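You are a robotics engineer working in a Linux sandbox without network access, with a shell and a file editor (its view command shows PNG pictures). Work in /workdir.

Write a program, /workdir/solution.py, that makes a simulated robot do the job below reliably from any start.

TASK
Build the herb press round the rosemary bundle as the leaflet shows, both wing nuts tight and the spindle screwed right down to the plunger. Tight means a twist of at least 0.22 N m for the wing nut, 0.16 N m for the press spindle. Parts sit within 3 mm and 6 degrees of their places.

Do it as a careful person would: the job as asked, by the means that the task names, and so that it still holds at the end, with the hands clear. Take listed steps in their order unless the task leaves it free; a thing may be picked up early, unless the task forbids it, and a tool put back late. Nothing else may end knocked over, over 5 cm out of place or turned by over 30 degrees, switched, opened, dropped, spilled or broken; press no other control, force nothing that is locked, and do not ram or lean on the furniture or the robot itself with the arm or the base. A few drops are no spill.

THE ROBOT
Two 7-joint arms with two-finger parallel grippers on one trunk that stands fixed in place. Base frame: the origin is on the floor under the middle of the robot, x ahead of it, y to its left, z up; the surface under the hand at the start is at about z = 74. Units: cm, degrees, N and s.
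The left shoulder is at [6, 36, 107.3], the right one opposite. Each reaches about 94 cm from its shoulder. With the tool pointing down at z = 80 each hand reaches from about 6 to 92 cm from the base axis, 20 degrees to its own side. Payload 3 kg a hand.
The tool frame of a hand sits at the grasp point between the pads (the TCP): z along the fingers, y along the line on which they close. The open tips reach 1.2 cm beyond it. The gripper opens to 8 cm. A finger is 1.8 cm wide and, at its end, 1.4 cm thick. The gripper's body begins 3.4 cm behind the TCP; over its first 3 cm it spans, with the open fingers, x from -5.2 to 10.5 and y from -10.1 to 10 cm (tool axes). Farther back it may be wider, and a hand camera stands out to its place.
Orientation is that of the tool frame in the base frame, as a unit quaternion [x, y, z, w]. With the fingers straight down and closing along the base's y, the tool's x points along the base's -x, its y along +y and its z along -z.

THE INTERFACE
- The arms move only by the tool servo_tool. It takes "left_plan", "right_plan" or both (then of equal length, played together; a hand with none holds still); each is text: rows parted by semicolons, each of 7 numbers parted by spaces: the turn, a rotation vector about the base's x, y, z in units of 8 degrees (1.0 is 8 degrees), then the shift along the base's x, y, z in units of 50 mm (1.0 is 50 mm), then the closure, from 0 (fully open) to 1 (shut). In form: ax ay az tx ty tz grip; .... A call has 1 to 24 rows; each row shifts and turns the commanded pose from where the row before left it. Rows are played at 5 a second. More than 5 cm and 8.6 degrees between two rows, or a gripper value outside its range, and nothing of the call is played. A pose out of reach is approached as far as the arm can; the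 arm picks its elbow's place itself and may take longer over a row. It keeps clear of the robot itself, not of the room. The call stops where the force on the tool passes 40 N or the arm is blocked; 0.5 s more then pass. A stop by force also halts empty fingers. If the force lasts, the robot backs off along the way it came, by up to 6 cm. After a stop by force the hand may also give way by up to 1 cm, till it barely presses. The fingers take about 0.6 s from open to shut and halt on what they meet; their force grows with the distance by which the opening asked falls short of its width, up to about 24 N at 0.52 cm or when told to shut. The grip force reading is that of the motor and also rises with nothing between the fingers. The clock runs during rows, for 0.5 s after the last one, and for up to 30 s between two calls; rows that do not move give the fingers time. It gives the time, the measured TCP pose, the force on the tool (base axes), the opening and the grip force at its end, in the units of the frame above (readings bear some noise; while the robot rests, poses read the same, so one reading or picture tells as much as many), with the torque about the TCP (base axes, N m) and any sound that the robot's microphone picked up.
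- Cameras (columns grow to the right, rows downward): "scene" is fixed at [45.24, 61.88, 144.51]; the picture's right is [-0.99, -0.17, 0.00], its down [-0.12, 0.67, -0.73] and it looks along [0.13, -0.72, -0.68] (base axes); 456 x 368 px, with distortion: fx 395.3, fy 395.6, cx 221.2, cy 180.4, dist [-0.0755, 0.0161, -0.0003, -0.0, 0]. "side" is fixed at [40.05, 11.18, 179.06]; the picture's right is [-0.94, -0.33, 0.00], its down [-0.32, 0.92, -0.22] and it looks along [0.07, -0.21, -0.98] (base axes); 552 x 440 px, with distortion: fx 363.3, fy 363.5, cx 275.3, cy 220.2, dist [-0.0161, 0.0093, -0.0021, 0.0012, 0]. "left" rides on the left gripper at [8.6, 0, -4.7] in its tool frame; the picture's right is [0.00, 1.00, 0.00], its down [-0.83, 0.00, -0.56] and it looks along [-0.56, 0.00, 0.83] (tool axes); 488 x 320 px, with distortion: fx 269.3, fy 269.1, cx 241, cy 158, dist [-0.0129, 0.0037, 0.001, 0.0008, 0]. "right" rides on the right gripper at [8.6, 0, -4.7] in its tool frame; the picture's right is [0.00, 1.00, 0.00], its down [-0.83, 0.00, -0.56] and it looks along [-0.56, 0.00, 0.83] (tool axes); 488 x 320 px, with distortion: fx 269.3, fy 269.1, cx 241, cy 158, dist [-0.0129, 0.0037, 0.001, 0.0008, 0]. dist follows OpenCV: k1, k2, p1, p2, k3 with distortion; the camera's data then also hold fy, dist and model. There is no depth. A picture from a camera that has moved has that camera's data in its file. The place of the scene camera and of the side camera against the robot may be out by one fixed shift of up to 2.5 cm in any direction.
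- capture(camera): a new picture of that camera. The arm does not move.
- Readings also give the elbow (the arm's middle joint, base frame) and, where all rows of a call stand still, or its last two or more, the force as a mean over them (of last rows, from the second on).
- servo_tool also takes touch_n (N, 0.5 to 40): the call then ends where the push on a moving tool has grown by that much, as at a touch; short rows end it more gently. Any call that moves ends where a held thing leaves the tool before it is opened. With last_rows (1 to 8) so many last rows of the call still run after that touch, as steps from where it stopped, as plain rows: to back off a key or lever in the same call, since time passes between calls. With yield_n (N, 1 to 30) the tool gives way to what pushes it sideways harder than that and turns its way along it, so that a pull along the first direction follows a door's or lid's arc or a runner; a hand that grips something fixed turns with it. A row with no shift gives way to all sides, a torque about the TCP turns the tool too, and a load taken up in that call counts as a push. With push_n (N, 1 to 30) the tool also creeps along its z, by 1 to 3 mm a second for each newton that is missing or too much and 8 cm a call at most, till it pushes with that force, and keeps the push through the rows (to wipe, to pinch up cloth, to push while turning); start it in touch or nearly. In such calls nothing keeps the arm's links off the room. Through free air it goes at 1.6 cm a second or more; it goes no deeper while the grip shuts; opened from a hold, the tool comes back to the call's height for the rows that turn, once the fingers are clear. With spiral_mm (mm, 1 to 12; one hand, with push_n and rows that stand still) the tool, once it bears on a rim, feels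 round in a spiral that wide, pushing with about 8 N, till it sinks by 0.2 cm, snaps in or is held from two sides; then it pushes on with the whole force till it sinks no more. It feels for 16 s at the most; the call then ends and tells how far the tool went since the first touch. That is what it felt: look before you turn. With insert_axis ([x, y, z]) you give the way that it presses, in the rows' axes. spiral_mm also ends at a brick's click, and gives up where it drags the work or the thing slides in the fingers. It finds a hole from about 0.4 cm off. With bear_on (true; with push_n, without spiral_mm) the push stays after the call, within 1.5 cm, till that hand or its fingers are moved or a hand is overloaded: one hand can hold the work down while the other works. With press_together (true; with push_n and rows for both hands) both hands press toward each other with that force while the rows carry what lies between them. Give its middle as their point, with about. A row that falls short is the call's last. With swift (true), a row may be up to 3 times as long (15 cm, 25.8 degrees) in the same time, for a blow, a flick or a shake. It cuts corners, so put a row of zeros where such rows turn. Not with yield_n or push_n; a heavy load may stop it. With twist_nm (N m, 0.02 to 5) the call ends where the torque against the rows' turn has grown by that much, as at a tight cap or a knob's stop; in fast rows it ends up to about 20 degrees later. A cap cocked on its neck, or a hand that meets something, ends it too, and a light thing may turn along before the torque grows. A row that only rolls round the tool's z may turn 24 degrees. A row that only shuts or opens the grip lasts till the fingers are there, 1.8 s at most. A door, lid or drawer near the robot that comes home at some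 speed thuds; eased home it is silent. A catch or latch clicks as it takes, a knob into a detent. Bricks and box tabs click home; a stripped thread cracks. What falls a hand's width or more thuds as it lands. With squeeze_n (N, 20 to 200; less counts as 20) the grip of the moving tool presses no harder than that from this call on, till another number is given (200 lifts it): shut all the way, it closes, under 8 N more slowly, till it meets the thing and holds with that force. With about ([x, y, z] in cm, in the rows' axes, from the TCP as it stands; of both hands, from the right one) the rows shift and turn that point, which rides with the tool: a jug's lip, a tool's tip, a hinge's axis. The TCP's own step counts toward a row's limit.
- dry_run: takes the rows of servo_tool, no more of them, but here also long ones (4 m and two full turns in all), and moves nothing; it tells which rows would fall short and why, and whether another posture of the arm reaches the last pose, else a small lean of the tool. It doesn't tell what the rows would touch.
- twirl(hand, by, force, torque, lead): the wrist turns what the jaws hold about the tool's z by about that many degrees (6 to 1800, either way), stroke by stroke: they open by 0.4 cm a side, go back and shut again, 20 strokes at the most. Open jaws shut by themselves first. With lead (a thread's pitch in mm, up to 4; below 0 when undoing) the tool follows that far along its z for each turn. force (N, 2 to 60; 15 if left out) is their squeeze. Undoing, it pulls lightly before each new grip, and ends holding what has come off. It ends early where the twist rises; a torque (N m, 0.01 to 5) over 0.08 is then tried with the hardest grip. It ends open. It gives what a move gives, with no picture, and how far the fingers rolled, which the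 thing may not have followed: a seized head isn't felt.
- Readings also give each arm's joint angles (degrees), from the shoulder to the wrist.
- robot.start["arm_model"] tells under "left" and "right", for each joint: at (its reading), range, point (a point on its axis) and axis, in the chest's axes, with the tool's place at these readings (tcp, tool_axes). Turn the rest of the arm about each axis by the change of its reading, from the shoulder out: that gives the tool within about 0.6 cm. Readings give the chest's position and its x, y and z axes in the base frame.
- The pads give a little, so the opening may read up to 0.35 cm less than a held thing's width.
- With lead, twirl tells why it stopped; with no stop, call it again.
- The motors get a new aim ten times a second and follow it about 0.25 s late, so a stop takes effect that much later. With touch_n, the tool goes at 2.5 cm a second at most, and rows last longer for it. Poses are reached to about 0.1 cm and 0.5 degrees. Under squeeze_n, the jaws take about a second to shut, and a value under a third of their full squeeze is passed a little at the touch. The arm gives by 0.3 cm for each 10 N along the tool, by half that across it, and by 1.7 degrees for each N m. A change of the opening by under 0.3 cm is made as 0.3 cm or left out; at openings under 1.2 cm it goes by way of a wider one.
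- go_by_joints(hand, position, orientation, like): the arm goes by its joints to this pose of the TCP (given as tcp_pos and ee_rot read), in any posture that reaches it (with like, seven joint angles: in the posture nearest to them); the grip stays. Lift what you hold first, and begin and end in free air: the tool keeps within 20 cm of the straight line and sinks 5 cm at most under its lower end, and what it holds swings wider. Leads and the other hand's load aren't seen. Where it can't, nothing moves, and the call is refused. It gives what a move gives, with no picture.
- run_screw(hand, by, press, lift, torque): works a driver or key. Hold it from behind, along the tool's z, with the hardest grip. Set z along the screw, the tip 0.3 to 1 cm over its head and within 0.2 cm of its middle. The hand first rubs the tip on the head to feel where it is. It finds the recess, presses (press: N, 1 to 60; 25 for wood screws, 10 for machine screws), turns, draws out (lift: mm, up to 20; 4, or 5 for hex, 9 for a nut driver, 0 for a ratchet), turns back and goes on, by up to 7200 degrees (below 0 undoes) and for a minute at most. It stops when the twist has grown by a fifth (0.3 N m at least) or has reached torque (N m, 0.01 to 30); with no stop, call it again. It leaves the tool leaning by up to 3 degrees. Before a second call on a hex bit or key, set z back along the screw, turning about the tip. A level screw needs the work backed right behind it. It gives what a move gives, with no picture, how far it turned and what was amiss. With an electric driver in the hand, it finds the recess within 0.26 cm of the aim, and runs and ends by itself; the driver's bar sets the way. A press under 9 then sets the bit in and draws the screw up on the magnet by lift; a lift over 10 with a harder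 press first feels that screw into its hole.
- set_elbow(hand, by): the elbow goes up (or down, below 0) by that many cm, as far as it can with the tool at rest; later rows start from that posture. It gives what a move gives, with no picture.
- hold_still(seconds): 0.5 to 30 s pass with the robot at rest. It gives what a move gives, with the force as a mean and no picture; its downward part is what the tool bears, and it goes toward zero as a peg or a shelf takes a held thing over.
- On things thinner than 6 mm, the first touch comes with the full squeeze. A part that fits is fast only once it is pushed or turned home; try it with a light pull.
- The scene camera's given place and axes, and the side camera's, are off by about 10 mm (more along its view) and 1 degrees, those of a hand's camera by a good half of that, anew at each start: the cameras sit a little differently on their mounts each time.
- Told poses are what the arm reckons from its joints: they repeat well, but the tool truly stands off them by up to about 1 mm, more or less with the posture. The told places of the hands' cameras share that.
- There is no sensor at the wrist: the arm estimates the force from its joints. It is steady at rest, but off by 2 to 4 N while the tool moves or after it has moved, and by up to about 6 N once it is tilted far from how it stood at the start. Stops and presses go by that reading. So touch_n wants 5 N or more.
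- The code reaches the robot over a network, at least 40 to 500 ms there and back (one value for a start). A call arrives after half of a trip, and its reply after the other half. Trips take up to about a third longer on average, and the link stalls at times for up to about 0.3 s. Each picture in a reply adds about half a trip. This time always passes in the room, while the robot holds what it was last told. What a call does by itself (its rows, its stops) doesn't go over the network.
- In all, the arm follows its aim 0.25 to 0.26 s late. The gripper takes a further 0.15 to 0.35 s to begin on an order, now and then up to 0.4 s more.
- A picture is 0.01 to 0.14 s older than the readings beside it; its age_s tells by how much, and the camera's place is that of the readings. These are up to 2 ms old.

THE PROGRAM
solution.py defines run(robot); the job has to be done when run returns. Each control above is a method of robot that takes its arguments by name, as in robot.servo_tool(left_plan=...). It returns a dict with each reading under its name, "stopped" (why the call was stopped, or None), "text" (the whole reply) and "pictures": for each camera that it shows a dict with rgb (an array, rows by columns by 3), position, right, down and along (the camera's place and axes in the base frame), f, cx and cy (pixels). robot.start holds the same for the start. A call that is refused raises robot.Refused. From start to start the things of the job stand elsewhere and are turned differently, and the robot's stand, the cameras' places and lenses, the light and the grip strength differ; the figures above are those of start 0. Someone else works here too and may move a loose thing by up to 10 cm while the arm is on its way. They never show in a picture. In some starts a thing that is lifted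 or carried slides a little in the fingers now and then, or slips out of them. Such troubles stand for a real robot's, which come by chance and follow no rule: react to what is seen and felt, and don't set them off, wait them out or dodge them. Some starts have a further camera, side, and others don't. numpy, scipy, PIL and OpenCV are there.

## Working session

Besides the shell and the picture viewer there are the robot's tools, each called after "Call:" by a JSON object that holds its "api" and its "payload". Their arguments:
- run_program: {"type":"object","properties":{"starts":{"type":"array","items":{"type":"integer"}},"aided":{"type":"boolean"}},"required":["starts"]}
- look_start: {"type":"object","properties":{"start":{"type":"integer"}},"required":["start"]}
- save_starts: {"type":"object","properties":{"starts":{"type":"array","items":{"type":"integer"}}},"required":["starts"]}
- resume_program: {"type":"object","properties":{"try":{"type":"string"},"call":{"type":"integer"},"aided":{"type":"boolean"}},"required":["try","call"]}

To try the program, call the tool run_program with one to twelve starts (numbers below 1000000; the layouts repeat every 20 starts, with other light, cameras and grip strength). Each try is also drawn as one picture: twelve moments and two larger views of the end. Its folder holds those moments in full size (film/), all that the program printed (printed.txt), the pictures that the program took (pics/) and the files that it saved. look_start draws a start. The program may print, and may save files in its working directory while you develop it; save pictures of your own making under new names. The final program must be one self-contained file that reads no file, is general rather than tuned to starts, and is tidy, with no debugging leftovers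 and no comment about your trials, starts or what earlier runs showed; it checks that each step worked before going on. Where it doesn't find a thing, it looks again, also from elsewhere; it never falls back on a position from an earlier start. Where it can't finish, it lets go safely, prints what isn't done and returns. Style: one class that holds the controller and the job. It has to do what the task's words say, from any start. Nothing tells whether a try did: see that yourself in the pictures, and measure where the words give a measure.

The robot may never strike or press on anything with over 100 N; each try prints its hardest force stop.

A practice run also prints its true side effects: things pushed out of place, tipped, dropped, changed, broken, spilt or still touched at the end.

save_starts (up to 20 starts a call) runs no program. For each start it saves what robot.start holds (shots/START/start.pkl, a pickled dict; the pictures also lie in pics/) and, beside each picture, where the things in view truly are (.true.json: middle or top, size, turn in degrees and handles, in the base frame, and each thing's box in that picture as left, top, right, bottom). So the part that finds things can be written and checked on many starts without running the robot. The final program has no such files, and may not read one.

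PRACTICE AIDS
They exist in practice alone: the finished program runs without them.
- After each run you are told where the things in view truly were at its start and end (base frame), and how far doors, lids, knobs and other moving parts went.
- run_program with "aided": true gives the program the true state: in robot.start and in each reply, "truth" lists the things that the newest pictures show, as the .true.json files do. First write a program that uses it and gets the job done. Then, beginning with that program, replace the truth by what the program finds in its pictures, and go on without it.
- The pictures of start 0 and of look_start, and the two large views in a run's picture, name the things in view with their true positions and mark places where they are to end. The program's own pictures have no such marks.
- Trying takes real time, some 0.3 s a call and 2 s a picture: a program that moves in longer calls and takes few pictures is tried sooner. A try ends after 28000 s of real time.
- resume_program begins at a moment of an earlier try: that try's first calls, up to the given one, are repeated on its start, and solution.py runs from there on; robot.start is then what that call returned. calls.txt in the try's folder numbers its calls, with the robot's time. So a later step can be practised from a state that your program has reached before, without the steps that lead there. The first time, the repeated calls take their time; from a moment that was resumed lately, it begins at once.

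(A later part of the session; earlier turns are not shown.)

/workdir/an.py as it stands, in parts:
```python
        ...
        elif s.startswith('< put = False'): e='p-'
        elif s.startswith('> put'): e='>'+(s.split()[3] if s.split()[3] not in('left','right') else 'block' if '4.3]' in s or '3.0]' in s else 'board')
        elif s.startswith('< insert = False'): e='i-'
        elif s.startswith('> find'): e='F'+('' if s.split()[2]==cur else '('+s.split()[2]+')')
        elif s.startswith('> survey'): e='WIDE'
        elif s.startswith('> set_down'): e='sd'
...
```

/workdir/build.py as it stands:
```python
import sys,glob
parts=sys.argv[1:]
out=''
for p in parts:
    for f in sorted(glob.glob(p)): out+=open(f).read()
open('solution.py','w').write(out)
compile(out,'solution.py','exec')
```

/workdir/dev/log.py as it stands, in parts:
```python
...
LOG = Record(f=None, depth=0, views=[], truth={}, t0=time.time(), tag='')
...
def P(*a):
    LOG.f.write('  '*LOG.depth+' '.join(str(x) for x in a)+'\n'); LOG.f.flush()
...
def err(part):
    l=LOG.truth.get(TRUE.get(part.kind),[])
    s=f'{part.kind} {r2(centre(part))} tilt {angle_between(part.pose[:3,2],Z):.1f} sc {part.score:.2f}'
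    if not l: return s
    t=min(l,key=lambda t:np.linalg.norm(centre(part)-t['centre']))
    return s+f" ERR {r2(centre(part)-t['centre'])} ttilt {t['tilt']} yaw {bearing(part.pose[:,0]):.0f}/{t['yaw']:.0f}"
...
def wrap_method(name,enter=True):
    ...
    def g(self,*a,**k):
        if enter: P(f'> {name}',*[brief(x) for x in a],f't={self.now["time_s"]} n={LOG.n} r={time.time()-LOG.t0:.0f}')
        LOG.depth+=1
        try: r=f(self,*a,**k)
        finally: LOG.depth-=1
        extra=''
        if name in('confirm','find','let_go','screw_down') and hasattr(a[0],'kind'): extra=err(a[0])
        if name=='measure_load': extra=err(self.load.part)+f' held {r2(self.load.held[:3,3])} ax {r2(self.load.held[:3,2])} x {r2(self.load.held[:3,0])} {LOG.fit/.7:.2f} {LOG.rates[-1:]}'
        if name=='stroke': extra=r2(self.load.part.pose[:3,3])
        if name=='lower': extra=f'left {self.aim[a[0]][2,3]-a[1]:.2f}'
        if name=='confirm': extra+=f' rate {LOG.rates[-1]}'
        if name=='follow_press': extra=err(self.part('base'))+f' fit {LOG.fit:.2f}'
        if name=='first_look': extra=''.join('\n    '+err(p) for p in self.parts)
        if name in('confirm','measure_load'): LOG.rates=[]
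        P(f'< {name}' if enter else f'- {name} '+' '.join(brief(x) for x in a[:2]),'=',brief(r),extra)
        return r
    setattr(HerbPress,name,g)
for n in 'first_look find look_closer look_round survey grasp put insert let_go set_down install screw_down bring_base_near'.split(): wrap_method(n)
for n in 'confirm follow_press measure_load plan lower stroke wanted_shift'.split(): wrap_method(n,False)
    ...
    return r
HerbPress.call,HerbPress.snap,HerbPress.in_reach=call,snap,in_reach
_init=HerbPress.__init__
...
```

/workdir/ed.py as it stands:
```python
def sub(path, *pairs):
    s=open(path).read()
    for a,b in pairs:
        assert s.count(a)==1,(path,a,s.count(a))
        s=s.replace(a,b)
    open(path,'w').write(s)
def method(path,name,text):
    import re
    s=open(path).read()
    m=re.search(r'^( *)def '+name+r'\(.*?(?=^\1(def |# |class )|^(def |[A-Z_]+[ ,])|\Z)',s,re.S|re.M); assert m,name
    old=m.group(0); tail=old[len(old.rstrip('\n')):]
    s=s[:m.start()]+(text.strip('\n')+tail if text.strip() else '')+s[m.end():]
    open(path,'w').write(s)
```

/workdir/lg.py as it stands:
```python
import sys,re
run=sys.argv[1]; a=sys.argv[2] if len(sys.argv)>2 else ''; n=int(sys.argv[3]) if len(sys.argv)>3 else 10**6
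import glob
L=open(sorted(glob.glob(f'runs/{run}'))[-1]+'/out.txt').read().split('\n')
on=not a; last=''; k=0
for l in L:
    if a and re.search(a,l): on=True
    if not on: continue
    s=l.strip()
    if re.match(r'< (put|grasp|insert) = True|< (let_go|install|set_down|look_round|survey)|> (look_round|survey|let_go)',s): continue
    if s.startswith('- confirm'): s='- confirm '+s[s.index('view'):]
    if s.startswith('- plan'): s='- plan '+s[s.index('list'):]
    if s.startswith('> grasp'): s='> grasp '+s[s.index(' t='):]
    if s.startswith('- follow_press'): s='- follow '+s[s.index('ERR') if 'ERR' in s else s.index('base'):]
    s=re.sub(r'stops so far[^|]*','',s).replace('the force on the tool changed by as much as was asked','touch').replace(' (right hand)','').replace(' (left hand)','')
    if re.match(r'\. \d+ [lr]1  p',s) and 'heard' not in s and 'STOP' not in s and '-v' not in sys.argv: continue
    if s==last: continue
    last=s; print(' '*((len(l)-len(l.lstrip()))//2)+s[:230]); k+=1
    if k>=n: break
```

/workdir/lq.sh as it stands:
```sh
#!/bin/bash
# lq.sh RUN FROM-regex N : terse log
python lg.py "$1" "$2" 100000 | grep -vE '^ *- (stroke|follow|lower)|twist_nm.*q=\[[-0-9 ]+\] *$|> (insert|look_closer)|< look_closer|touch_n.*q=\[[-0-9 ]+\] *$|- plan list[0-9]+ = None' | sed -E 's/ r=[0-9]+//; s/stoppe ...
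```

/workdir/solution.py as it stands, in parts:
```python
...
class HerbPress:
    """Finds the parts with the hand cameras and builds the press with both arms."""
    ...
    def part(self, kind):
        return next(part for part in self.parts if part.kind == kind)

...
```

```bash
cd /workdir && python - <<'EOF'
from ed import *
sub('dev/log.py',("for n in 'first_look find look_closer look_round survey grasp put insert let_go set_down install screw_down bring_base_near'.split()","for n in 'first_look find look_closer look_round survey grasp put insert let_go set_down make_room install screw_down bring_base_near'.split()"),
("        if name in('confirm','measure_load'): LOG.rates=[]","        if name=='follow_press': extra+=f' basescore {self.part(\"base\").score:.2f}'\n        if name in('confirm','measure_load'): LOG.rates=[]"),
("HerbPress.call,HerbPress.snap,HerbPress.in_reach=call,snap,in_reach","""_look=HerbPress.look
def look(self,hand):
    before=[p.score for p in self.parts]; v=_look(self,hand)
    for p,b in zip(self.parts,before):
        if p.score<b: P('MISSED',f'view{v.no}',err(p))
    return v
HerbPress.call,HerbPress.snap,HerbPress.in_reach,HerbPress.look=call,snap,in_reach,look"""))
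sub('an.py',("        elif s.startswith('> survey')","        elif s.startswith('MISSED'): e='MISS('+s.split()[2]+')'\n        elif s.startswith('> make_room'): e='ROOM'\n        elif s.startswith('> survey')"),
("else 'block' if","else 'block' if"))
EOF
python build.py 'src/*.py' dev/log.py && python -c "
import ast;ast.parse(open('solution.py').read())" && python -m pyflakes solution.py 2>/dev/null | head
```

```text
(no output)
```

Call:
{"api": "run_program", "payload": {"starts": [222,224,226,231,232,233,236,237,205,215,207,209], "aided": true}}

```text
start 222: the program ran to its end; ended at 963 s after 478 calls; force stops 0; side effects: none; picture: runs/022_start222/film.png
truly, at the start (base frame, cm): press base middle [59.2, 6.9, 81.5], turned -162.0 degrees; drip pan middle [41.6, 32.2, 76.4], turned 89.0 degrees; drain disc middle [61.1, 45.4, 75.8], turned 11.0 degrees; sieve tube middle [52.5, 36.2, 77.8], turned -72.0 degrees; rosemary bundle middle [61.4, 36.2, 77.3], turned -134.0 degrees; red plunger middle [61.3, 27.1, 76.5], turned 116.0 degrees; wooden crossbar middle [44.9, -23.6, 75.7], turned 104.0 degrees; black sleeve middle [63.3, -22.1, 80.3], turned -99.0 degrees; black sleeve middle [62.2, -29.0, 80.3], turned -99.0 degrees; wing nut middle [54.5, -18.1, 75.6], turned -127.0 degrees; wing nut middle [56.0, -29.4, 75.6], turned -130.0 degrees; press spindle middle [72.4, -31.3, 75.9], turned 174.0 degrees; parts board middle [51.7, 36.3, 74.4], turned -90.0 degrees; parts board middle [55.0, -29.9, 76.1], turned -99.0 degrees; leaflet middle [87.5, 0.2, 87.3], turned -93.0 degrees
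truly, at the end (base frame, cm): press base middle [59.2, 6.9, 81.5], turned -162.0 degrees; drip pan middle [59.1, 7.0, 77.2], turned 82.0 degrees; drain disc middle [59.1, 7.0, 77.0], turned 79.0 degrees; sieve tube middle [59.1, 7.0, 80.2], turned -41.0 degrees; rosemary bundle middle [59.2, 6.9, 79.7], turned -126.0 degrees; red plunger middle [59.2, 7.0, 83.9], turned 153.0 degrees; wooden crossbar middle [59.2, 6.9, 87.5], turned 18.0 degrees; black sleeve middle [66.5, 9.4, 81.1], turned -94.0 degrees; black sleeve middle [51.8, 4.4, 81.1], turned -100.0 degrees; wing nut middle [66.5, 9.4, 89.1], turned 109.0 degrees; wing nut middle [51.8, 4.4, 89.1], turned 116.0 degrees; press spindle middle [59.2, 6.9, 89.8], turned 141.0 degrees; parts board middle [51.7, 36.3, 74.4], turned -90.0 degrees; parts board middle [55.0, -29.9, 76.1], turned -99.0 degrees; folded teal t-shirt middle [60.3, 74.6, 76.9], turned -89.0 degrees; folded grey t-shirt middle [62.0, 75.1, 74.9], turned -91.0 degrees
The press is built, with both wing nuts and the spindle tight.
t 962.7 real 3913 MB 282

start 224: the program ran to its end; ended at 1214 s after 594 calls; force stops 0; side effects: none; picture: runs/022_start224/film.png
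truly, at the start (base frame, cm): press base middle [62.2, -6.2, 81.5], turned 150.0 degrees; drip pan middle [51.2, 19.8, 76.4], turned -177.0 degrees; drain disc middle [57.3, 36.3, 75.8], turned 94.0 degrees; sieve tube middle [75.1, 29.3, 77.8], turned 31.0 degrees; rosemary bundle middle [77.6, 18.3, 77.3], turned 33.0 degrees; red plunger middle [66.4, 12.1, 76.5], turned 166.0 degrees; wooden crossbar middle [50.0, -40.0, 75.6], turned 75.0 degrees; black sleeve middle [73.7, -32.7, 80.3], turned -94.0 degrees; black sleeve middle [73.3, -39.7, 80.3], turned -94.0 degrees; wing nut middle [62.5, -29.5, 75.6], turned 64.0 degrees; wing nut middle [66.9, -43.2, 75.6], turned -151.0 degrees; press spindle middle [72.9, -52.8, 76.2], turned -155.0 degrees; parts board middle [63.2, 24.9, 74.4], turned -89.0 degrees; parts board middle [66.1, -41.2, 76.1], turned -94.0 degrees
truly, at the end (base frame, cm): press base middle [62.2, -6.2, 81.5], turned 150.0 degrees; drip pan middle [62.3, -6.2, 77.2], turned -162.0 degrees; drain disc middle [62.3, -6.2, 77.0], turned 71.0 degrees; sieve tube middle [62.3, -6.1, 80.2], turned 14.0 degrees; red plunger middle [62.3, -6.2, 83.9], turned 175.0 degrees; wooden crossbar middle [62.3, -6.2, 87.5], turned 150.0 degrees; black sleeve middle [55.5, -2.3, 81.1], turned -97.0 degrees; black sleeve middle [68.9, -10.1, 81.1], turned -96.0 degrees; wing nut middle [55.5, -2.3, 89.1], turned 90.0 degrees; wing nut middle [69.0, -10.1, 89.1], turned 90.0 degrees; press spindle middle [62.3, -6.2, 89.8], turned -165.0 degrees; parts board middle [66.1, -41.8, 76.1], turned -94.0 degrees; folded teal t-shirt middle [70.4, 64.6, 76.9], turned -89.0 degrees; parts board middle [63.2, 24.9, 74.4], turned -90.0 degrees; folded grey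 t-shirt middle [72.1, 65.1, 74.9], turned -91.0 degrees
The press is built, with both wing nuts and the spindle tight.
t 1213.5 real 4519 MB 298

start 226: the program ran to its end; ended at 1232 s after 634 calls; force stops 1, the hardest at 40 N; side effects: none; picture: runs/022_start226/film.png
truly, at the start (base frame, cm): press base middle [71.8, -2.2, 81.5], turned 108.0 degrees; drip pan middle [57.3, 23.2, 76.4], turned 96.0 degrees; drain disc middle [53.4, 40.0, 75.7], turned -138.0 degrees; sieve tube middle [54.3, 12.6, 77.5], turned -79.0 degrees; rosemary bundle middle [79.2, 30.3, 77.3], turned 176.0 degrees; red plunger middle [79.1, 19.4, 76.5], turned -163.0 degrees; wooden crossbar middle [59.4, -37.9, 75.7], turned 115.0 degrees; black sleeve middle [75.5, -22.2, 80.3], turned -80.0 degrees; black sleeve middle [76.7, -29.0, 80.3], turned -80.0 degrees; wing nut middle [62.1, -22.3, 75.6], turned -58.0 degrees; wing nut middle [67.6, -32.2, 75.9], turned -80.0 degrees; press spindle middle [69.8, -40.8, 76.4], turned 114.0 degrees; parts board middle [69.1, 26.7, 74.4], turned -89.0 degrees; parts board middle [70.1, -32.2, 76.1], turned -80.0 degrees
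truly, at the end (base frame, cm): press base middle [74.3, -2.9, 81.5], turned 80.0 degrees; drip pan middle [74.3, -2.9, 77.2], turned 77.0 degrees; drain disc middle [74.3, -2.8, 77.0], turned 179.0 degrees; sieve tube middle [74.2, -2.8, 80.2], turned -139.0 degrees; rosemary bundle middle [74.3, -2.8, 79.7], turned 180.0 degrees; red plunger middle [74.1, -2.8, 83.9], turned 171.0 degrees; wooden crossbar middle [74.3, -2.9, 87.5], turned 80.0 degrees; black sleeve middle [75.6, 4.7, 81.1], turned -111.0 degrees; black sleeve middle [73.0, -10.6, 81.1], turned -102.0 degrees; wing nut middle [75.6, 4.7, 89.1], turned 73.0 degrees; wing nut middle [72.9, -10.6, 89.1], turned -149.0 degrees; press spindle middle [91.0, -21.8, 75.6], turned -88.0 degrees; parts board middle [70.3, -32.2, 76.1], turned -80.0 degrees; parts board middle [69.1, 26.7, 74.4], turned -89.0 degrees
Stopped: no hand can get at the spindle.
Not fitted: spindle.
t 1231.6 real 4175 MB 483

start 231: the program ran to its end; ended at 519 s after 312 calls; force stops 0; side effects: none; picture: runs/022_start231/film.png
truly, at the start (base frame, cm): press base middle [63.8, 2.8, 81.5], turned -89.0 degrees; drip pan middle [45.0, 26.7, 76.4], turned -115.0 degrees; drain disc middle [60.0, 26.6, 75.8], turned -75.0 degrees; sieve tube middle [66.2, 45.3, 77.8], turned 89.0 degrees; rosemary bundle middle [69.1, 28.7, 77.3], turned -15.0 degrees; red plunger middle [72.6, 17.8, 76.2], turned 137.0 degrees; wooden crossbar middle [46.9, -37.0, 75.7], turned 130.0 degrees; black sleeve middle [65.8, -20.6, 80.3], turned -87.0 degrees; black sleeve middle [66.2, -27.6, 80.3], turned -87.0 degrees; wing nut middle [53.6, -23.5, 75.6], turned 167.0 degrees; wing nut middle [59.4, -30.7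, 75.6], turned 148.0 degrees; press spindle middle [69.7, -35.3, 76.4], turned 118.0 degrees; parts board middle [59.4, -30.0, 76.1], turned -87.0 degrees; parts board middle [57.7, 32.8, 74.4], turned -92.0 degrees; leaflet middle [90.8, -8.4, 87.3], turned -88.0 degrees
truly, at the end (base frame, cm): press base middle [63.8, 2.8, 81.5], turned -89.0 degrees; drip pan middle [63.8, 2.9, 77.2], turned -123.0 degrees; drain disc middle [63.8, 3.0, 77.0], turned -94.0 degrees; sieve tube middle [63.8, 3.1, 80.2], turned 86.0 degrees; rosemary bundle middle [63.9, 3.2, 79.7], turned -8.0 degrees; red plunger middle [72.6, 17.8, 76.2], turned 137.0 degrees; wooden crossbar middle [46.9, -37.0, 75.7], turned 130.0 degrees; black sleeve middle [65.8, -20.6, 80.3], turned -87.0 degrees; black sleeve middle [66.2, -27.6, 80.3], turned -87.0 degrees; wing nut middle [53.6, -23.5, 75.6], turned 167.0 degrees; wing nut middle [59.4, -30.7, 75.6], turned 148.0 degrees; press spindle middle [69.7, -35.3, 76.4], turned 118.0 degrees; parts board middle [57.7, 32.8, 74.4], turned -92.0 degrees; parts board middle [59.4, -30.0, 76.1], turned -87.0 degrees; folded teal t-shirt middle [65.3, 74.6, 76.9], turned -89.0 degrees; folded grey t-shirt middle [67.0, 75.1, 74.9], turned -91.0 degrees
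Stopped: the bundle won't go into its place.
Not fitted: bundle, plunger, sleeve, sleeve, crossbar, nut, nut, spindle.
t 519.4 real 1365 MB 280

start 232: the program ran to its end; ended at 1801 s after 884 calls; force stops 0; side effects: none; picture: runs/022_start232/film.png
truly, at the start (base frame, cm): press base middle [70.9, -12.3, 81.5], turned 165.0 degrees; drip pan middle [55.3, 11.2, 76.4], turned 95.0 degrees; drain disc middle [72.6, 30.0, 75.8], turned 137.0 degrees; sieve tube middle [66.2, 5.9, 77.8], turned -154.0 degrees; rosemary bundle middle [76.9, 19.2, 77.3], turned 71.0 degrees; red plunger middle [84.5, 13.7, 76.5], turned 76.0 degrees; wooden crossbar middle [59.9, -41.8, 75.7], turned -95.0 degrees; black sleeve middle [78.5, -35.4, 80.3], turned -95.0 degrees; black sleeve middle [77.9, -42.4, 80.3], turned -95.0 degrees; wing nut middle [72.1, -36.6, 75.6], turned 16.0 degrees; wing nut middle [67.6, -47.8, 75.6], turned 135.0 degrees; press spindle middle [75.2, -57.7, 75.9], turned -90.0 degrees; parts board middle [70.7, -43.8, 76.1], turned -95.0 degrees; parts board middle [69.8, 18.5, 74.4], turned -84.0 degrees
truly, at the end (base frame, cm): press base middle [68.6, -10.0, 81.5], turned 158.0 degrees; drip pan middle [68.6, -10.0, 77.2], turned 124.0 degrees; drain disc middle [68.7, -10.0, 77.0], turned 129.0 degrees; sieve tube middle [68.7, -10.0, 80.2], turned -139.0 degrees; rosemary bundle middle [68.7, -10.0, 79.7], turned 60.0 degrees; red plunger middle [68.6, -10.1, 83.9], turned 52.0 degrees; wooden crossbar middle [68.6, -10.0, 87.5], turned -21.0 degrees; black sleeve middle [61.4, -7.1, 81.1], turned -90.0 degrees; black sleeve middle [75.9, -12.9, 81.1], turned -90.0 degrees; wing nut middle [61.4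, -7.1, 89.1], turned 96.0 degrees; wing nut middle [75.9, -12.9, 89.1], turned -63.0 degrees; press spindle middle [68.6, -10.0, 89.8], turned -66.0 degrees; parts board middle [70.8, -43.8, 76.1], turned -95.0 degrees; folded teal t-shirt middle [75.3, 59.6, 76.9], turned -89.0 degrees; folded grey t-shirt middle [77.0, 60.1, 74.9], turned -91.0 degrees
The press is built, with both wing nuts and the spindle tight.
t 1801.2 real 5855 MB 502

start 233: the program ran to its end; ended at 1023 s after 508 calls; force stops 0; side effects: none; picture: runs/022_start233/film.png
truly, at the start (base frame, cm): press base middle [55.3, 9.6, 81.5], turned -129.0 degrees; drip pan middle [50.7, 34.7, 76.4], turned -88.0 degrees; drain disc middle [52.0, 46.3, 75.8], turned -170.0 degrees; sieve tube middle [63.1, 50.5, 77.8], turned -157.0 degrees; rosemary bundle middle [69.4, 41.7, 77.3], turned -138.0 degrees; red plunger middle [68.2, 30.6, 76.5], turned -47.0 degrees; wooden crossbar middle [51.1, -20.0, 75.7], turned 83.0 degrees; black sleeve middle [65.4, -9.0, 80.3], turned -85.0 degrees; black sleeve middle [65.9, -15.9, 80.3], turned -85.0 degrees; wing nut middle [59.1, -9.2, 75.6], turned -26.0 degrees; wing nut middle [60.1, -19.5, 75.6], turned 21.0 degrees; press spindle middle [69.6, -21.6, 76.4], turned 119.0 degrees; parts board middle [58.4, 41.0, 74.4], turned -88.0 degrees; parts board middle [59.1, -18.5, 76.1], turned -85.0 degrees
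truly, at the end (base frame, cm): press base middle [55.3, 9.6, 81.5], turned -129.0 degrees; drip pan middle [55.3, 9.6, 77.2], turned -167.0 degrees; drain disc middle [55.3, 9.6, 77.0], turned -126.0 degrees; sieve tube middle [55.3, 9.7, 80.2], turned 138.0 degrees; rosemary bundle middle [55.2, 9.6, 79.7], turned 173.0 degrees; red plunger middle [55.3, 9.7, 83.9], turned -64.0 degrees; wooden crossbar middle [55.3, 9.6, 87.5], turned 51.0 degrees; black sleeve middle [50.4, 3.6, 81.1], turned -92.0 degrees; black sleeve middle [60.2, 15.7, 81.1], turned -93.0 degrees; wing nut middle [60.2, 15.7, 89.1], turned -63.0 degrees; wing nut middle [50.4, 3.5, 89.1], turned -65.0 degrees; press spindle middle [55.3, 9.6, 89.8], turned -174.0 degrees; parts board middle [58.5, 41.1, 74.4], turned -88.0 degrees; parts board middle [59.1, -18.5, 76.1], turned -85.0 degrees
The press is built, with both wing nuts and the spindle tight.
t 1022.6 real 4200 MB 270

start 236: the program ran to its end; ended at 1251 s after 702 calls; force stops 0; side effects: none; picture: runs/022_start236/film.png
truly, at the start (base frame, cm): press base middle [68.8, 1.9, 81.5], turned -27.0 degrees; drip pan middle [59.2, 20.5, 76.4], turned -2.0 degrees; drain disc middle [55.7, 43.4, 75.8], turned 166.0 degrees; sieve tube middle [73.3, 43.8, 77.8], turned 30.0 degrees; rosemary bundle middle [70.6, 26.9, 77.3], turned -53.0 degrees; red plunger middle [74.7, 17.5, 76.2], turned -12.0 degrees; wooden crossbar middle [49.6, -16.2, 75.5], turned -97.0 degrees; black sleeve middle [72.6, -18.1, 80.3], turned -97.0 degrees; black sleeve middle [71.6, -25.0, 80.3], turned -97.0 degrees; wing nut middle [63.9, -18.2, 75.6], turned 70.0 degrees; wing nut middle [59.9, -32.0, 75.6],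 turned 118.0 degrees; press spindle middle [68.8, -36.6, 76.4], turned 144.0 degrees; parts board middle [64.4, -26.1, 76.1], turned -97.0 degrees; parts board middle [64.2, 32.9, 74.4], turned -94.0 degrees
truly, at the end (base frame, cm): press base middle [68.8, 2.0, 81.5], turned -27.0 degrees; drip pan middle [68.8, 2.0, 77.2], turned 4.0 degrees; drain disc middle [68.7, 2.0, 77.0], turned 150.0 degrees; sieve tube middle [68.8, 2.0, 80.2], turned 8.0 degrees; rosemary bundle middle [68.8, 1.9, 79.7], turned -69.0 degrees; red plunger middle [68.8, 2.1, 83.9], turned 34.0 degrees; wooden crossbar middle [68.8, 2.0, 87.5], turned 153.0 degrees; black sleeve middle [61.9, 5.5, 81.1], turned -104.0 degrees; black sleeve middle [75.7, -1.6, 81.1], turned -95.0 degrees; wing nut middle [75.7, -1.6, 89.1], turned -84.0 degrees; wing nut middle [61.8, 5.6, 89.1], turned 77.0 degrees; press spindle middle [68.8, 2.0, 89.8], turned -148.0 degrees; parts board middle [64.2, 32.9, 74.4], turned -94.0 degrees; parts board middle [64.6, -26.7, 76.1], turned -98.0 degrees
The press is built, with both wing nuts and the spindle tight.
t 1251.2 real 4753 MB 298

start 237: the program ran to its end; ended at 1394 s after 745 calls; force stops 0; side effects: none; picture: runs/022_start237/film.png
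truly, at the start (base frame, cm): press base middle [60.1, 10.7, 81.5], turned -11.0 degrees; drip pan middle [58.8, 29.8, 76.4], turned -84.0 degrees; drain disc middle [73.7, 49.7, 75.8], turned -110.0 degrees; sieve tube middle [57.2, 43.0, 77.8], turned 116.0 degrees; rosemary bundle middle [71.3, 38.7, 77.3], turned -39.0 degrees; red plunger middle [79.2, 36.0, 76.5], turned -127.0 degrees; wooden crossbar middle [55.8, -21.3, 75.7], turned -91.0 degrees; black sleeve middle [73.9, -13.7, 80.3], turned -91.0 degrees; black sleeve middle [73.8, -20.7, 80.3], turned -91.0 degrees; wing nut middle [61.5, -19.0, 75.6], turned -143.0 degrees; wing nut middle [60.9, -24.1, 75.6], turned -68.0 degrees; press spindle middle [62.0, -32.1, 76.4], turned 92.0 degrees; parts board middle [65.5, 40.0, 74.4], turned -84.0 degrees; parts board middle [66.8, -22.5, 76.1], turned -91.0 degrees
truly, at the end (base frame, cm): press base middle [60.1, 10.7, 81.5], turned -11.0 degrees; drip pan middle [60.1, 10.7, 77.2], turned -22.0 degrees; drain disc middle [60.1, 10.8, 77.0], turned -103.0 degrees; sieve tube middle [60.2, 10.7, 80.2], turned 146.0 degrees; rosemary bundle middle [60.2, 10.8, 79.7], turned -53.0 degrees; red plunger middle [60.2, 10.8, 83.9], turned -165.0 degrees; wooden crossbar middle [60.1, 10.7, 87.5], turned -11.0 degrees; black sleeve middle [67.7, 9.2, 81.1], turned -93.0 degrees; black sleeve middle [52.4, 12.2, 81.1], turned -92.0 degrees; wing nut middle [52.4, 12.1, 89.1], turned -67.0 degrees; wing nut middle [67.7, 9.2, 89.1], turned 85.0 degrees; press spindle middle [60.1, 10.7, 89.8], turned -102.0 degrees; parts board middle [65.5, 40.0, 74.4], turned -84.0 degrees; parts board middle [66.9, -22.2, 76.1], turned -91.0 degrees
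The press is built, with both wing nuts and the spindle tight.
t 1394.1 real 4854 MB 349

start 205: the program ran to its end; ended at 911 s after 475 calls; force stops 0; side effects: none; picture: runs/022_start205/film.png
truly, at the start (base frame, cm): press base middle [58.5, -14.2, 81.5], turned 140.0 degrees; drip pan middle [47.6, 12.5, 76.4], turned 35.0 degrees; drain disc middle [54.7, 24.3, 75.8], turned -148.0 degrees; sieve tube middle [64.4, 20.7, 77.8], turned -66.0 degrees; rosemary bundle middle [61.5, 13.8, 77.3], turned -102.0 degrees; red plunger middle [62.0, 4.3, 76.5], turned 59.0 degrees; wooden crossbar middle [47.8, -45.8, 75.7], turned 88.0 degrees; black sleeve middle [67.1, -32.7, 80.3], turned -87.0 degrees; black sleeve middle [67.5, -39.7, 80.3], turned -87.0 degrees; wing nut middle [54.7, -39.5, 75.6], turned -101.0 degrees; wing nut middle [58.1, -41.7, 75.9], turned -87.0 degrees; press spindle middle [65.9, -56.1, 76.0], turned -27.0 degrees; parts board middle [58.8, 15.4, 74.4], turned -102.0 degrees; parts board middle [60.7, -42.1, 76.1], turned -87.0 degrees
truly, at the end (base frame, cm): press base middle [58.5, -14.2, 81.5], turned 140.0 degrees; drip pan middle [58.5, -14.2, 77.2], turned 21.0 degrees; drain disc middle [58.5, -14.3, 77.0], turned -161.0 degrees; sieve tube middle [58.5, -14.3, 80.2], turned -88.0 degrees; rosemary bundle middle [58.5, -14.4, 79.7], turned -120.0 degrees; red plunger middle [58.6, -14.3, 83.9], turned 72.0 degrees; wooden crossbar middle [58.6, -14.2, 87.5], turned 140.0 degrees; black sleeve middle [64.5, -19.3, 81.1], turned -92.0 degrees; black sleeve middle [52.5, -9.2, 81.1], turned -88.0 degrees; wing nut middle [64.5, -19.3, 89.1], turned 69.0 degrees; wing nut middle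 [52.5, -9.2, 89.1], turned -58.0 degrees; press spindle middle [58.6, -14.2, 89.8], turned 100.0 degrees; parts board middle [60.7, -42.1, 76.1], turned -87.0 degrees; folded teal t-shirt middle [65.3, 59.6, 76.9], turned -89.0 degrees; folded grey t-shirt middle [67.0, 60.1, 74.9], turned -91.0 degrees
The press is built, with both wing nuts and the spindle tight.
t 910.7 real 3880 MB 286

start 215: the program ran to its end; ended at 951 s after 496 calls; force stops 0; side effects: none; picture: runs/022_start215/film.png
truly, at the start (base frame, cm): press base middle [70.5, 7.0, 81.5], turned -127.0 degrees; drip pan middle [61.1, 42.9, 76.4], turned 44.0 degrees; drain disc middle [77.2, 45.0, 75.8], turned 176.0 degrees; sieve tube middle [84.4, 43.8, 77.8], turned -7.0 degrees; rosemary bundle middle [86.2, 36.0, 77.3], turned 174.0 degrees; red plunger middle [87.4, 25.1, 76.5], turned -139.0 degrees; wooden crossbar middle [58.9, -25.3, 75.5], turned 79.0 degrees; black sleeve middle [83.8, -13.5, 80.3], turned -97.0 degrees; black sleeve middle [83.0, -20.4, 80.3], turned -97.0 degrees; wing nut middle [71.6, -13.7, 75.6], turned -180.0 degrees; wing nut middle [66.7, -19.1, 75.6], turned 83.0 degrees; press spindle middle [75.6, -33.8, 76.2], turned -81.0 degrees; parts board middle [75.8, -21.6, 76.1], turned -97.0 degrees; parts board middle [75.9, 37.5, 74.4], turned -93.0 degrees
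truly, at the end (base frame, cm): press base middle [63.2, 7.9, 81.5], turned -128.0 degrees; drip pan middle [63.3, 7.9, 77.2], turned -59.0 degrees; drain disc middle [63.3, 7.8, 77.0], turned -119.0 degrees; sieve tube middle [63.3, 7.8, 80.2], turned -83.0 degrees; rosemary bundle middle [63.1, 7.8, 79.7], turned 178.0 degrees; red plunger middle [63.2, 7.9, 83.9], turned -117.0 degrees; wooden crossbar middle [63.3, 7.9, 87.5], turned 53.0 degrees; black sleeve middle [68.0, 14.0, 81.1], turned -97.0 degrees; black sleeve middle [58.5, 1.8, 81.1], turned -90.0 degrees; wing nut middle [68.0, 14.0, 89.1], turned -48.0 degrees; wing nut middle [58.5, 1.7, 89.1], turned 110.0 degrees; press spindle middle [63.3, 7.9, 89.8], turned 128.0 degrees; parts board middle [75.9, 37.5, 74.4], turned -93.0 degrees
The press is built, with both wing nuts and the spindle tight.
t 951.0 real 3877 MB 276

start 207: the program ran to its end; ended at 1076 s after 595 calls; force stops 1, the hardest at 40 N; side effects: none; picture: runs/022_start207/film.png
truly, at the start (base frame, cm): press base middle [70.0, 1.4, 81.5], turned -156.0 degrees; drip pan middle [57.9, 27.9, 76.4], turned 33.0 degrees; drain disc middle [77.1, 35.9, 75.8], turned 119.0 degrees; sieve tube middle [83.6, 24.0, 77.8], turned 109.0 degrees; rosemary bundle middle [73.5, 24.4, 77.3], turned 87.0 degrees; red plunger middle [74.2, 18.5, 76.5], turned -91.0 degrees; wooden crossbar middle [59.4, -30.6, 75.7], turned 98.0 degrees; black sleeve middle [76.9, -16.3, 80.3], turned -84.0 degrees; black sleeve middle [77.7, -23.2, 80.3], turned -84.0 degrees; wing nut middle [65.5, -12.7, 75.6], turned -63.0 degrees; wing nut middle [68.6, -19.0, 75.6], turned 124.0 degrees; press spindle middle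 [76.8, -37.0, 76.4], turned 126.0 degrees; parts board middle [70.9, -26.0, 76.1], turned -84.0 degrees; parts board middle [71.3, 27.5, 74.4], turned -91.0 degrees
truly, at the end (base frame, cm): press base middle [65.0, 2.9, 81.5], turned -148.0 degrees; drip pan middle [65.0, 2.9, 77.2], turned 99.0 degrees; drain disc middle [65.0, 2.9, 77.0], turned 53.0 degrees; sieve tube middle [65.1, 2.9, 80.2], turned 155.0 degrees; rosemary bundle middle [65.2, 2.8, 79.7], turned 43.0 degrees; red plunger middle [65.1, 2.9, 83.9], turned -134.0 degrees; wooden crossbar middle [65.1, 2.9, 87.5], turned 32.0 degrees; black sleeve middle [58.4, -1.3, 81.1], turned -96.0 degrees; black sleeve middle [71.6, 7.1, 81.1], turned -91.0 degrees; wing nut middle [58.4, -1.3, 89.1], turned -73.0 degrees; wing nut middle [71.6, 7.1, 89.1], turned -27.0 degrees; press spindle middle [65.1, 2.9, 89.8], turned -103.0 degrees; parts board middle [71.3, 27.5, 74.4], turned -91.0 degrees
The press is built, with both wing nuts and the spindle tight.
t 1075.5 real 4101 MB 302

start 209: the program ran to its end; ended at 957 s after 517 calls; force stops 1, the hardest at 40 N; side effects: none; picture: runs/022_start209/film.png
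truly, at the start (base frame, cm): press base middle [54.9, -4.1, 81.5], turned -156.0 degrees; drip pan middle [61.8, 15.9, 76.4], turned -178.0 degrees; drain disc middle [71.7, 31.7, 75.8], turned -24.0 degrees; sieve tube middle [66.6, 42.7, 77.5], turned -143.0 degrees; rosemary bundle middle [64.3, 26.7, 77.3], turned -88.0 degrees; red plunger middle [71.5, 22.7, 76.5], turned -168.0 degrees; wooden crossbar middle [50.6, -28.2, 75.7], turned -97.0 degrees; black sleeve middle [68.6, -23.6, 80.3], turned -92.0 degrees; black sleeve middle [68.4, -30.6, 80.3], turned -92.0 degrees; wing nut middle [57.2, -20.4, 75.6], turned 17.0 degrees; wing nut middle [61.9, -36.8, 75.6], turned -136.0 degrees; press spindle middle [68.6, -40.0, 76.4], turned -89.0 degrees; parts board middle [61.4, -32.5, 76.1], turned -92.0 degrees; parts board middle [61.3, 27.6, 74.4], turned -88.0 degrees
truly, at the end (base frame, cm): press base middle [54.8, -4.2, 81.5], turned -155.0 degrees; drip pan middle [54.8, -4.2, 77.2], turned -59.0 degrees; drain disc middle [54.8, -4.2, 77.0], turned -34.0 degrees; sieve tube middle [54.8, -4.1, 80.2], turned -122.0 degrees; rosemary bundle middle [54.9, -4.0, 79.7], turned -51.0 degrees; red plunger middle [54.8, -4.2, 83.9], turned 147.0 degrees; wooden crossbar middle [54.8, -4.2, 87.5], turned -156.0 degrees; black sleeve middle [47.7, -7.4, 81.1], turned -98.0 degrees; black sleeve middle [61.9, -1.0, 81.1], turned -94.0 degrees; wing nut middle [47.7, -7.4, 89.1], turned -74.0 degrees; wing nut middle [61.9, -0.9, 89.1], turned -50.0 degrees; press spindle middle [54.8, -4.2, 89.8], turned 100.0 degrees; parts board middle [61.4, -32.5, 76.1], turned -91.0 degrees; parts board middle [61.3, 27.6, 74.4], turned -88.0 degrees; folded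 teal t-shirt middle [65.3, 69.6, 76.9], turned -89.0 degrees; folded grey t-shirt middle [67.0, 70.1, 74.9], turned -91.0 degrees
The press is built, with both wing nuts and the spindle tight.
t 957.0 real 3981 MB 288
```

```bash
cd /workdir && python an.py '022_*'
```

```text
022_start205 
  pan t38 n27: MISS(pan) c- g- F el g >base el 
  crossbar t311 n176: MISS(nut) g >base F(nut) 
  nut t354 n202: g >crossbar g >base screw+ F 
  nut t544 n301: F g >base screw+ F 
  spindle t720 n386: F g >crossbar g screw+ F 
  end 910.7 real 3880 []
022_start207 
  base: g el 
  crossbar t310 n181: g >base el 
  nut t339 n201: F g >block SLIP218 p- F g m- sd >board m- MISS(nut) c- F g >crossbar g >base screw+ F 
  nut t618 n357: F g FORCE372 F g >board g >crossbar el g >base screw+ F el 
  spindle t882 n502: g sd >board g >crossbar g screw+ F 
  end 1075.5 real 4101 []
022_start209 
  pan t36 n27: el g >base el i- 
  sleeve t269 n156: MISS(spindle) g >base F(spindle) 
  nut t342 n201: F el g >block el g >base screw+ F 
  nut t543 n307: F FORCE321 g >block g >base screw+ F 
  spindle t766 n419: g sd >board MISS(spindle) c- F g >crossbar g screw+ F 
  end 957.0 real 3981 []
022_start215 
  base: g el 
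  sleeve t289 n161: el g >base 
  nut t352 n201: F g >block el g >base screw+ F 
  nut t546 n304: F g >crossbar short324 g >base screw+ F 
  spindle t757 n412: g >crossbar g screw+ F 
  end 951.0 real 3877 []
022_start222 
  pan t41 n27: el g >base 
  bundle t166 n86: F g >tube 
  plunger t209 n111: g >tube el 
  nut t351 n191: F g >block g >base screw+ F 
  nut t572 n298: F el g >block g >base screw+ F 
  spindle t798 n407: g >crossbar g screw+ F 
  end 962.7 real 3913 []
022_start224 
  plunger t207 n104: g >tube el 
  nut t353 n184: F g SLIP199 F g >block SLIP217 p- F g SLIP244 F g >board g >block g >base screw+ F 
  nut t733 n368: F g >board el g >block g >base screw+ F 
  spindle t993 n496: g >block MISS(spindle) c- F g >crossbar g screw+ F 
  end 1213.5 real 4519 []
022_start226 
  nut t313 n185: F g >base screw+ F 
  nut t480 n268: F g >block g >base SLIP305 p- F el g >base screw+ F 
  spindle t739 n405: c- g- F g >board g >crossbar i- m- p- sd >block FORCE459 p- F WIDE WIDE el ROOM F heard:thud,592 ROOM F ROOM F ROOM F ROOM F ROOM 
  RuntimeError: no hand can get at the spindle 
  end 1231.6 real 4175 ['spindle']
022_start231 
  pan t38 n27: el g >base 
  bundle t158 n87: F g >tube F g- F g- F g- F g- F g- F el g- F g- F g- F g- F el g- F g- F g- F g- 
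  RuntimeError: the bundle won't go into its place 
  end 519.4 real 1365 ['bundle', 'plunger', 'sleeve', 'sleeve', 'crossbar', 'nut', 'nut', 's
022_start232 
  base: el g el 
  nut t367 n201: F el g sd >board MISS(nut) c- F WIDE WIDE el MISS(nut) c- g- F WIDE short427 el WIDE short482 el MISS(nut) el F el el el heard:thud531 el MISS(nut) c- g- F WIDE short590 el el el g sd >board el el g >base el screw+ F el el 
  nut t1419 n707: g >block el g >base el screw+ F el 
  spindle t1623 n808: g >crossbar el g screw+ F el 
  end 1801.2 real 5855 []
022_start233 
  pan t38 n27: el g >base 
  nut t344 n185: F el g >board g >block g >base screw+ F 
  nut t586 n311: F g >block g >base screw+ F 
  spindle t819 n424: g >crossbar g screw+ F 
  end 1022.6 real 4200 []
022_start236 
  pan t36 n27: el g SLIP37 F g >base el 
  disc t124 n63: g- F MISS(bundle) F(bundle) g >pan 
  crossbar t361 n211: g sd >board g sd >board g sd >board el MISS(nut) F(nut) g >base i- 
  nut t486 n300: g >block SLIP312 p- F g >board g SLIP359 F el g >block g >base screw+ F 
  nut t793 n465: F g >board SLIP483 p- F g >base screw+ F 
  spindle t997 n566: g sd >board g >crossbar i- c- p- sd >block MISS(spindle) c- F g >crossbar g screw+ F 
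  end 1251.2 real 4753 []
022_start237 
  pan t37 n27: el g >base 
  tube t129 n68: g >disc SLIP79 p- F g- F el g >disc 
  sleeve t310 n183: g >base SLIP195 p- F MISS(spindle) F(spindle) MISS(sleeve) g >base F 
  nut t486 n286: F g sd >board MISS(nut) c- F g >block SLIP329 p- F g- F MISS(spindle) ROOM F(spindle) F g >board g >block g >base screw+ F 
  nut t911 n510: F MISS(nut) g MISS(spindle) >block SLIP528 p- F(spindle) F el g >board g >block g >base screw+ F 
  spindle t1227 n670: g >crossbar g screw+ F 
  end 1394.1 real 4854 []
```

```bash
cd /workdir && ./lq.sh 022_start231 'install pan' 70 220
```

```text
> install pan [45.06 26.73 76.40] tilt 0.0 sc 0.97 ERR [0.06 0.03 0.00] ttilt 0 yaw 22/-115 on base [0.0 0.0 1.6] t=38.1 n=27
  . 28 elbow right [8.3, -32.1, 139.61] q=[-24 -11 33 130 8 67 10] t=70.0 ['right hand out of reach, approached as far as the arm can: row 1']
 - plan list330 = way(l [40.5 24.9 77.0] lean 0 roll -5 str 29 glean 0 at [0.0 5.0 2.2] cost 0.4)
 > grasp  t=72.1 n=31
  - confirm view16 = True pan [45.07 26.73 76.43] tilt 0.0 sc 0.97 ERR [0.07 0.03 0.03] ttilt 0 yaw 26/-115 rate 1.0
  . 37 l1 {'squeeze_n': 200} p=[40.62, 24.64, 77.04] F=[-0.7, 0.6, 1.5] M=0.16 w=0.33 g=22.3 q=[7 159 -23 5 -29]
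 - measure_load view17 = True pan [45.00 26.75 82.43] tilt 0.2 sc 0.97 ERR [-0.00 0.05 0.03] ttilt 0 yaw 26/-115 held [0.00 4.95 2.20] ax [-0.00 0.00 -1.00] 1.05 []
 > put on base [0.0 0.0 1.6] t=87.8 n=39
  - measure_load view18 = True pan [63.96 2.65 80.15] tilt 0.3 sc 0.97 ERR [0.06 -0.05 -0.05] ttilt 1 yaw 15/-124 held [-0.11 4.96 2.29] ax [-0.00 0.00 -1.00] 1.13 []
  - confirm view19 = True pan [63.85 2.89 77.20] tilt 0.0 sc 0.97 ERR [0.05 -0.01 0.00] ttilt 0 yaw 19/-124 rate 1.06
> install disc [60.07 26.60 75.82] tilt 0.0 sc 1.11 ERR [0.07 0.00 0.02] ttilt 0 yaw -4/-75 on pan [0.0 0.0 0.4] t=101.9 n=49
 - plan list130 = way(l [60.1 26.6 77.0] lean 0 roll 21 str 47 glean 0 at [0.0 0.0 2.2] cost 0.0)
 > grasp  t=101.9 n=51
  - confirm view20 = True disc [60.06 26.60 75.84] tilt 0.0 sc 1.11 ERR [0.06 0.00 0.04] ttilt 0 yaw -6/-75 rate 1.14
  . 56 l1 {'squeeze_n': 200} p=[60.06, 26.67, 76.99] F=[-0.8, 1.8, -1.1] M=0.02 w=5.88 g=22.8 q=[12 125 -16 24 -16]
 - measure_load view21 = True disc [60.08 26.60 81.86] tilt 0.1 sc 1.11 ERR [-0.02 -0.00 -0.04] ttilt 0 yaw -7/-75 held [0.00 -0.00 2.20] ax [0.00 0.00 -1.00] 0.87 []
 > put on pan [0.0 0.0 0.4] t=115.2 n=58
  - measure_load view22 = True disc [63.92 2.88 80.70] tilt 0.2 sc 1.11 ERR [0.02 0.08 -0.00] ttilt 0 yaw -26/-95 held [0.00 -0.00 2.20] ax [0.00 0.00 -1.00] 0.88 []
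  - confirm view23 = True disc [63.81 2.76 77.05] tilt 0.0 sc 1.11 ERR [0.01 -0.04 0.05] ttilt 0 yaw -26/-95 rate 1.13
> install tube [66.22 45.36 77.78] tilt 0.0 sc 0.85 ERR [0.02 0.06 -0.02] ttilt 0 yaw 20/89 on disc [0.0 0.0 1.2] t=129.5 n=68
 - plan list137 = way(l [66.2 45.4 79.4] lean 0 roll -4 str 53 glean 0 at [0.0 0.0 4.6] cost 0.1)
 > grasp  t=129.5 n=70
  - confirm view24 = True tube [66.20 45.35 77.82] tilt 0.0 sc 0.85 ERR [0.00 0.05 0.02] ttilt 0 yaw 12/89 rate 0.87
  . 75 l1 {'squeeze_n': 200} p=[66.16, 45.35, 79.41] F=[-0.2, 2.7, 0.6] M=0.14 w=5.0 g=23.1 q=[12 113 -14 33 -48]
 - measure_load view25 = True tube [66.19 45.33 83.85] tilt 0.3 sc 0.85 ERR [-0.01 0.03 0.05] ttilt 0 yaw 12/89 held [0.00 0.00 4.60] ax [0.00 0.00 -1.00] 1.13 []
 > put on disc [0.0 0.0 1.2] t=143.8 n=77
  - measure_load view26 = True tube [63.78 2.79 83.55] tilt 0.1 sc 0.85 ERR [-0.02 -0.01 0.05] ttilt 0 yaw 4/81 held [0.00 0.00 4.60] ax [0.00 0.00 -1.00] 1.09 []
    . 83 l11 {'touch_n': 6} p=[63.87, 2.89, 81.83] F=[0.1, 0.4, 3.2] M=0.19 w=5.0 g=23.0 q=[22 99 -22 43 -13] STOP touch;
  - confirm view27 = True tube [63.90 2.88 80.20] tilt 0.0 sc 0.85 ERR [-0.00 -0.02 0.00] ttilt 0 yaw 5/81 rate 1.07
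> install bundle [69.14 28.74 77.30] tilt 0.0 sc 0.78 ERR [0.04 0.04 0.00] ttilt 0 yaw 107/-15 on tube [0.0 0.0 0.0] t=158.5 n=87
 > find bundle [69.14 28.74 77.30] tilt 0.0 sc 0.78 ERR [0.04 0.04 0.00] ttilt 0 yaw 107/-15 t=158.5 n=87
 < find = True bundle [69.13 28.75 77.32] tilt 0.0 sc 1.00 ERR [0.03 0.05 0.02] ttilt 0 yaw 106/-15
 - plan list117 = way(l [69.1 28.7 78.7] lean 0 roll 7 str 55 glean 0 at [0.0 0.0 3.9] cost 0.0)
 > grasp  t=167.9 n=95
  - confirm view31 = True bundle [69.13 28.75 77.34] tilt 0.0 sc 1.00 ERR [0.03 0.05 0.04] ttilt 0 yaw 105/-15 rate 0.89
  . 100 l1 {'squeeze_n': 20} p=[69.09, 28.8, 78.72] F=[-0.7, -0.7, -0.5] M=-0.03 w=4.07 g=18.6 q=[15 106 -17 36 -28]
 - measure_load view32 = True bundle [69.09 28.76 83.33] tilt 0.1 sc 1.00 ERR [-0.01 0.06 0.03] ttilt 0 yaw 105/-15 held [0.00 0.00 3.90] ax [-0.00 0.00 -1.00] 1.31 []
 > put on tube [0.0 0.0 0.0] t=182.5 n=102
  - measure_load view33 = True bundle [63.86 2.83 88.19] tilt 0.2 sc 1.00 ERR [-0.04 0.03 -0.01] ttilt 0 yaw 109/-10 held [0.00 0.00 3.90] ax [-0.00 0.00 -1.00] 1.22 []
  - confirm view34 = True bundle [63.92 3.19 79.70] tilt 0.0 sc 1.00 ERR [0.02 -0.01 0.00] ttilt 0 yaw 110/-9 rate 1.0
 > find bundle [63.92 3.19 79.70] tilt 0.0 sc 0.00 ERR [0.02 -0.01 0.00] ttilt 0 yaw 110/-9 t=196.6 n=112
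 < find = True bundle [63.93 3.20 79.74] tilt 0.0 sc 1.00 ERR [0.03 -0.00 0.04] ttilt 0 yaw 1/-9
 - plan list36 = way(l [63.9 3.2 81.1] lean 0 roll -59 str 58 glean 0 at [0.0 0.0 3.9] cost 0.8)
 > grasp  t=205.4 n=120
  - confirm view38 = True bundle [63.92 3.21 79.74] tilt 0.0 sc 1.00 ERR [0.02 0.01 0.04] ttilt 0 yaw 1/-9 rate 1.02
  . 126 l1 {'squeeze_n': 20} p=[63.98, 3.13, 81.11] F=[-0.5, 0.3, 0.3] M=0.07 w=4.92 g=18.6 q=[34 97 -34 46 -84]
 < grasp = False
 > find bundle [63.92 3.21 79.74] tilt 0.0 sc 0.00 ERR [0.02 0.01 0.04] ttilt 0 yaw 1/-9 t=221.8 n=128
 < find = True bundle [63.92 3.22 79.76] tilt 0.0 sc 1.00 ERR [0.02 0.02 0.06] ttilt 0 yaw -2/-9
 - plan list36 = way(l [63.9 3.2 81.2] lean 0 roll -48 str 58 glean 0 at [0.0 0.0 3.9] cost 1.6)
 > grasp  t=230.4 n=136
  - confirm view42 = True bundle [63.92 3.21 79.76] tilt 0.0 sc 1.00 ERR [0.02 0.01 0.06] ttilt 0 yaw -3/-9 rate 0.97
  . 141 l1 {'squeeze_n': 20} p=[63.92, 3.25, 81.2] F=[-0.2, 0.2, -0.6] M=0.07 w=5.0 g=18.4 q=[34 98 -35 46 -72]
 < grasp = False
 > find bundle [63.92 3.21 79.76] tilt 0.0 sc 0.00 ERR [0.12 0.01 0.06] ttilt 0 yaw -3/-8 t=246.0 n=143
 < find = True bundle [63.85 3.21 79.75] tilt 0.0 sc 1.00 ERR [0.05 0.01 0.05] ttilt 0 yaw -1/-8
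 - plan list32 = way(l [63.9 3.2 81.2] lean 12 roll 10 str 55 glean -12 at [0.0 0.0 3.9] cost 1.8)
 > grasp  t=254.2 n=151
  - confirm view46 = True bundle [63.85 3.21 79.75] tilt 0.0 sc 1.00 ERR [0.05 0.01 0.05] ttilt 0 yaw -0/-8 rate 0.77
  . 156 l1 {'squeeze_n': 20} p=[63.89, 3.22, 81.18] F=[-1.1, -0.9, 0.8] M=0.14 w=4.96 g=18.0 q=[30 107 -27 27 -16]
 < grasp = False
 > find bundle [63.85 3.21 79.75] tilt 0.0 sc 0.00 ERR [-0.05 0.01 0.05] ttilt 0 yaw -0/-7 t=268.9 n=158
 < find = True bundle [63.94 3.22 79.76] tilt 0.0 sc 1.00 ERR [0.04 0.02 0.06] ttilt 0 yaw 2/-7
 - plan list36 = way(l [63.9 3.2 81.2] lean 12 roll -35 str 58 glean 12 at [0.0 0.0 3.9] cost 1.9)
 > grasp  t=277.3 n=166
  - confirm view50 = True bundle [63.95 3.22 79.75] tilt 0.0 sc 1.00 ERR [0.05 0.02 0.05] ttilt 0 yaw 2/-7 rate 1.14
  . 171 l1 {'squeeze_n': 20} p=[63.99, 3.3, 81.2] F=[-0.4, 1.3, 1.6] M=0.02 w=5.0 g=18.7 q=[33 96 -47 53 -58]
 < grasp = False
 > find bundle [63.95 3.22 79.75] tilt 0.0 sc 0.00 ERR [0.05 0.02 0.05] ttilt 0 yaw 2/-7 t=293.3 n=173
 < find = True bundle [63.94 3.21 79.75] tilt 0.0 sc 1.00 ERR [0.04 0.01 0.05] ttilt 0 yaw -1/-7
```

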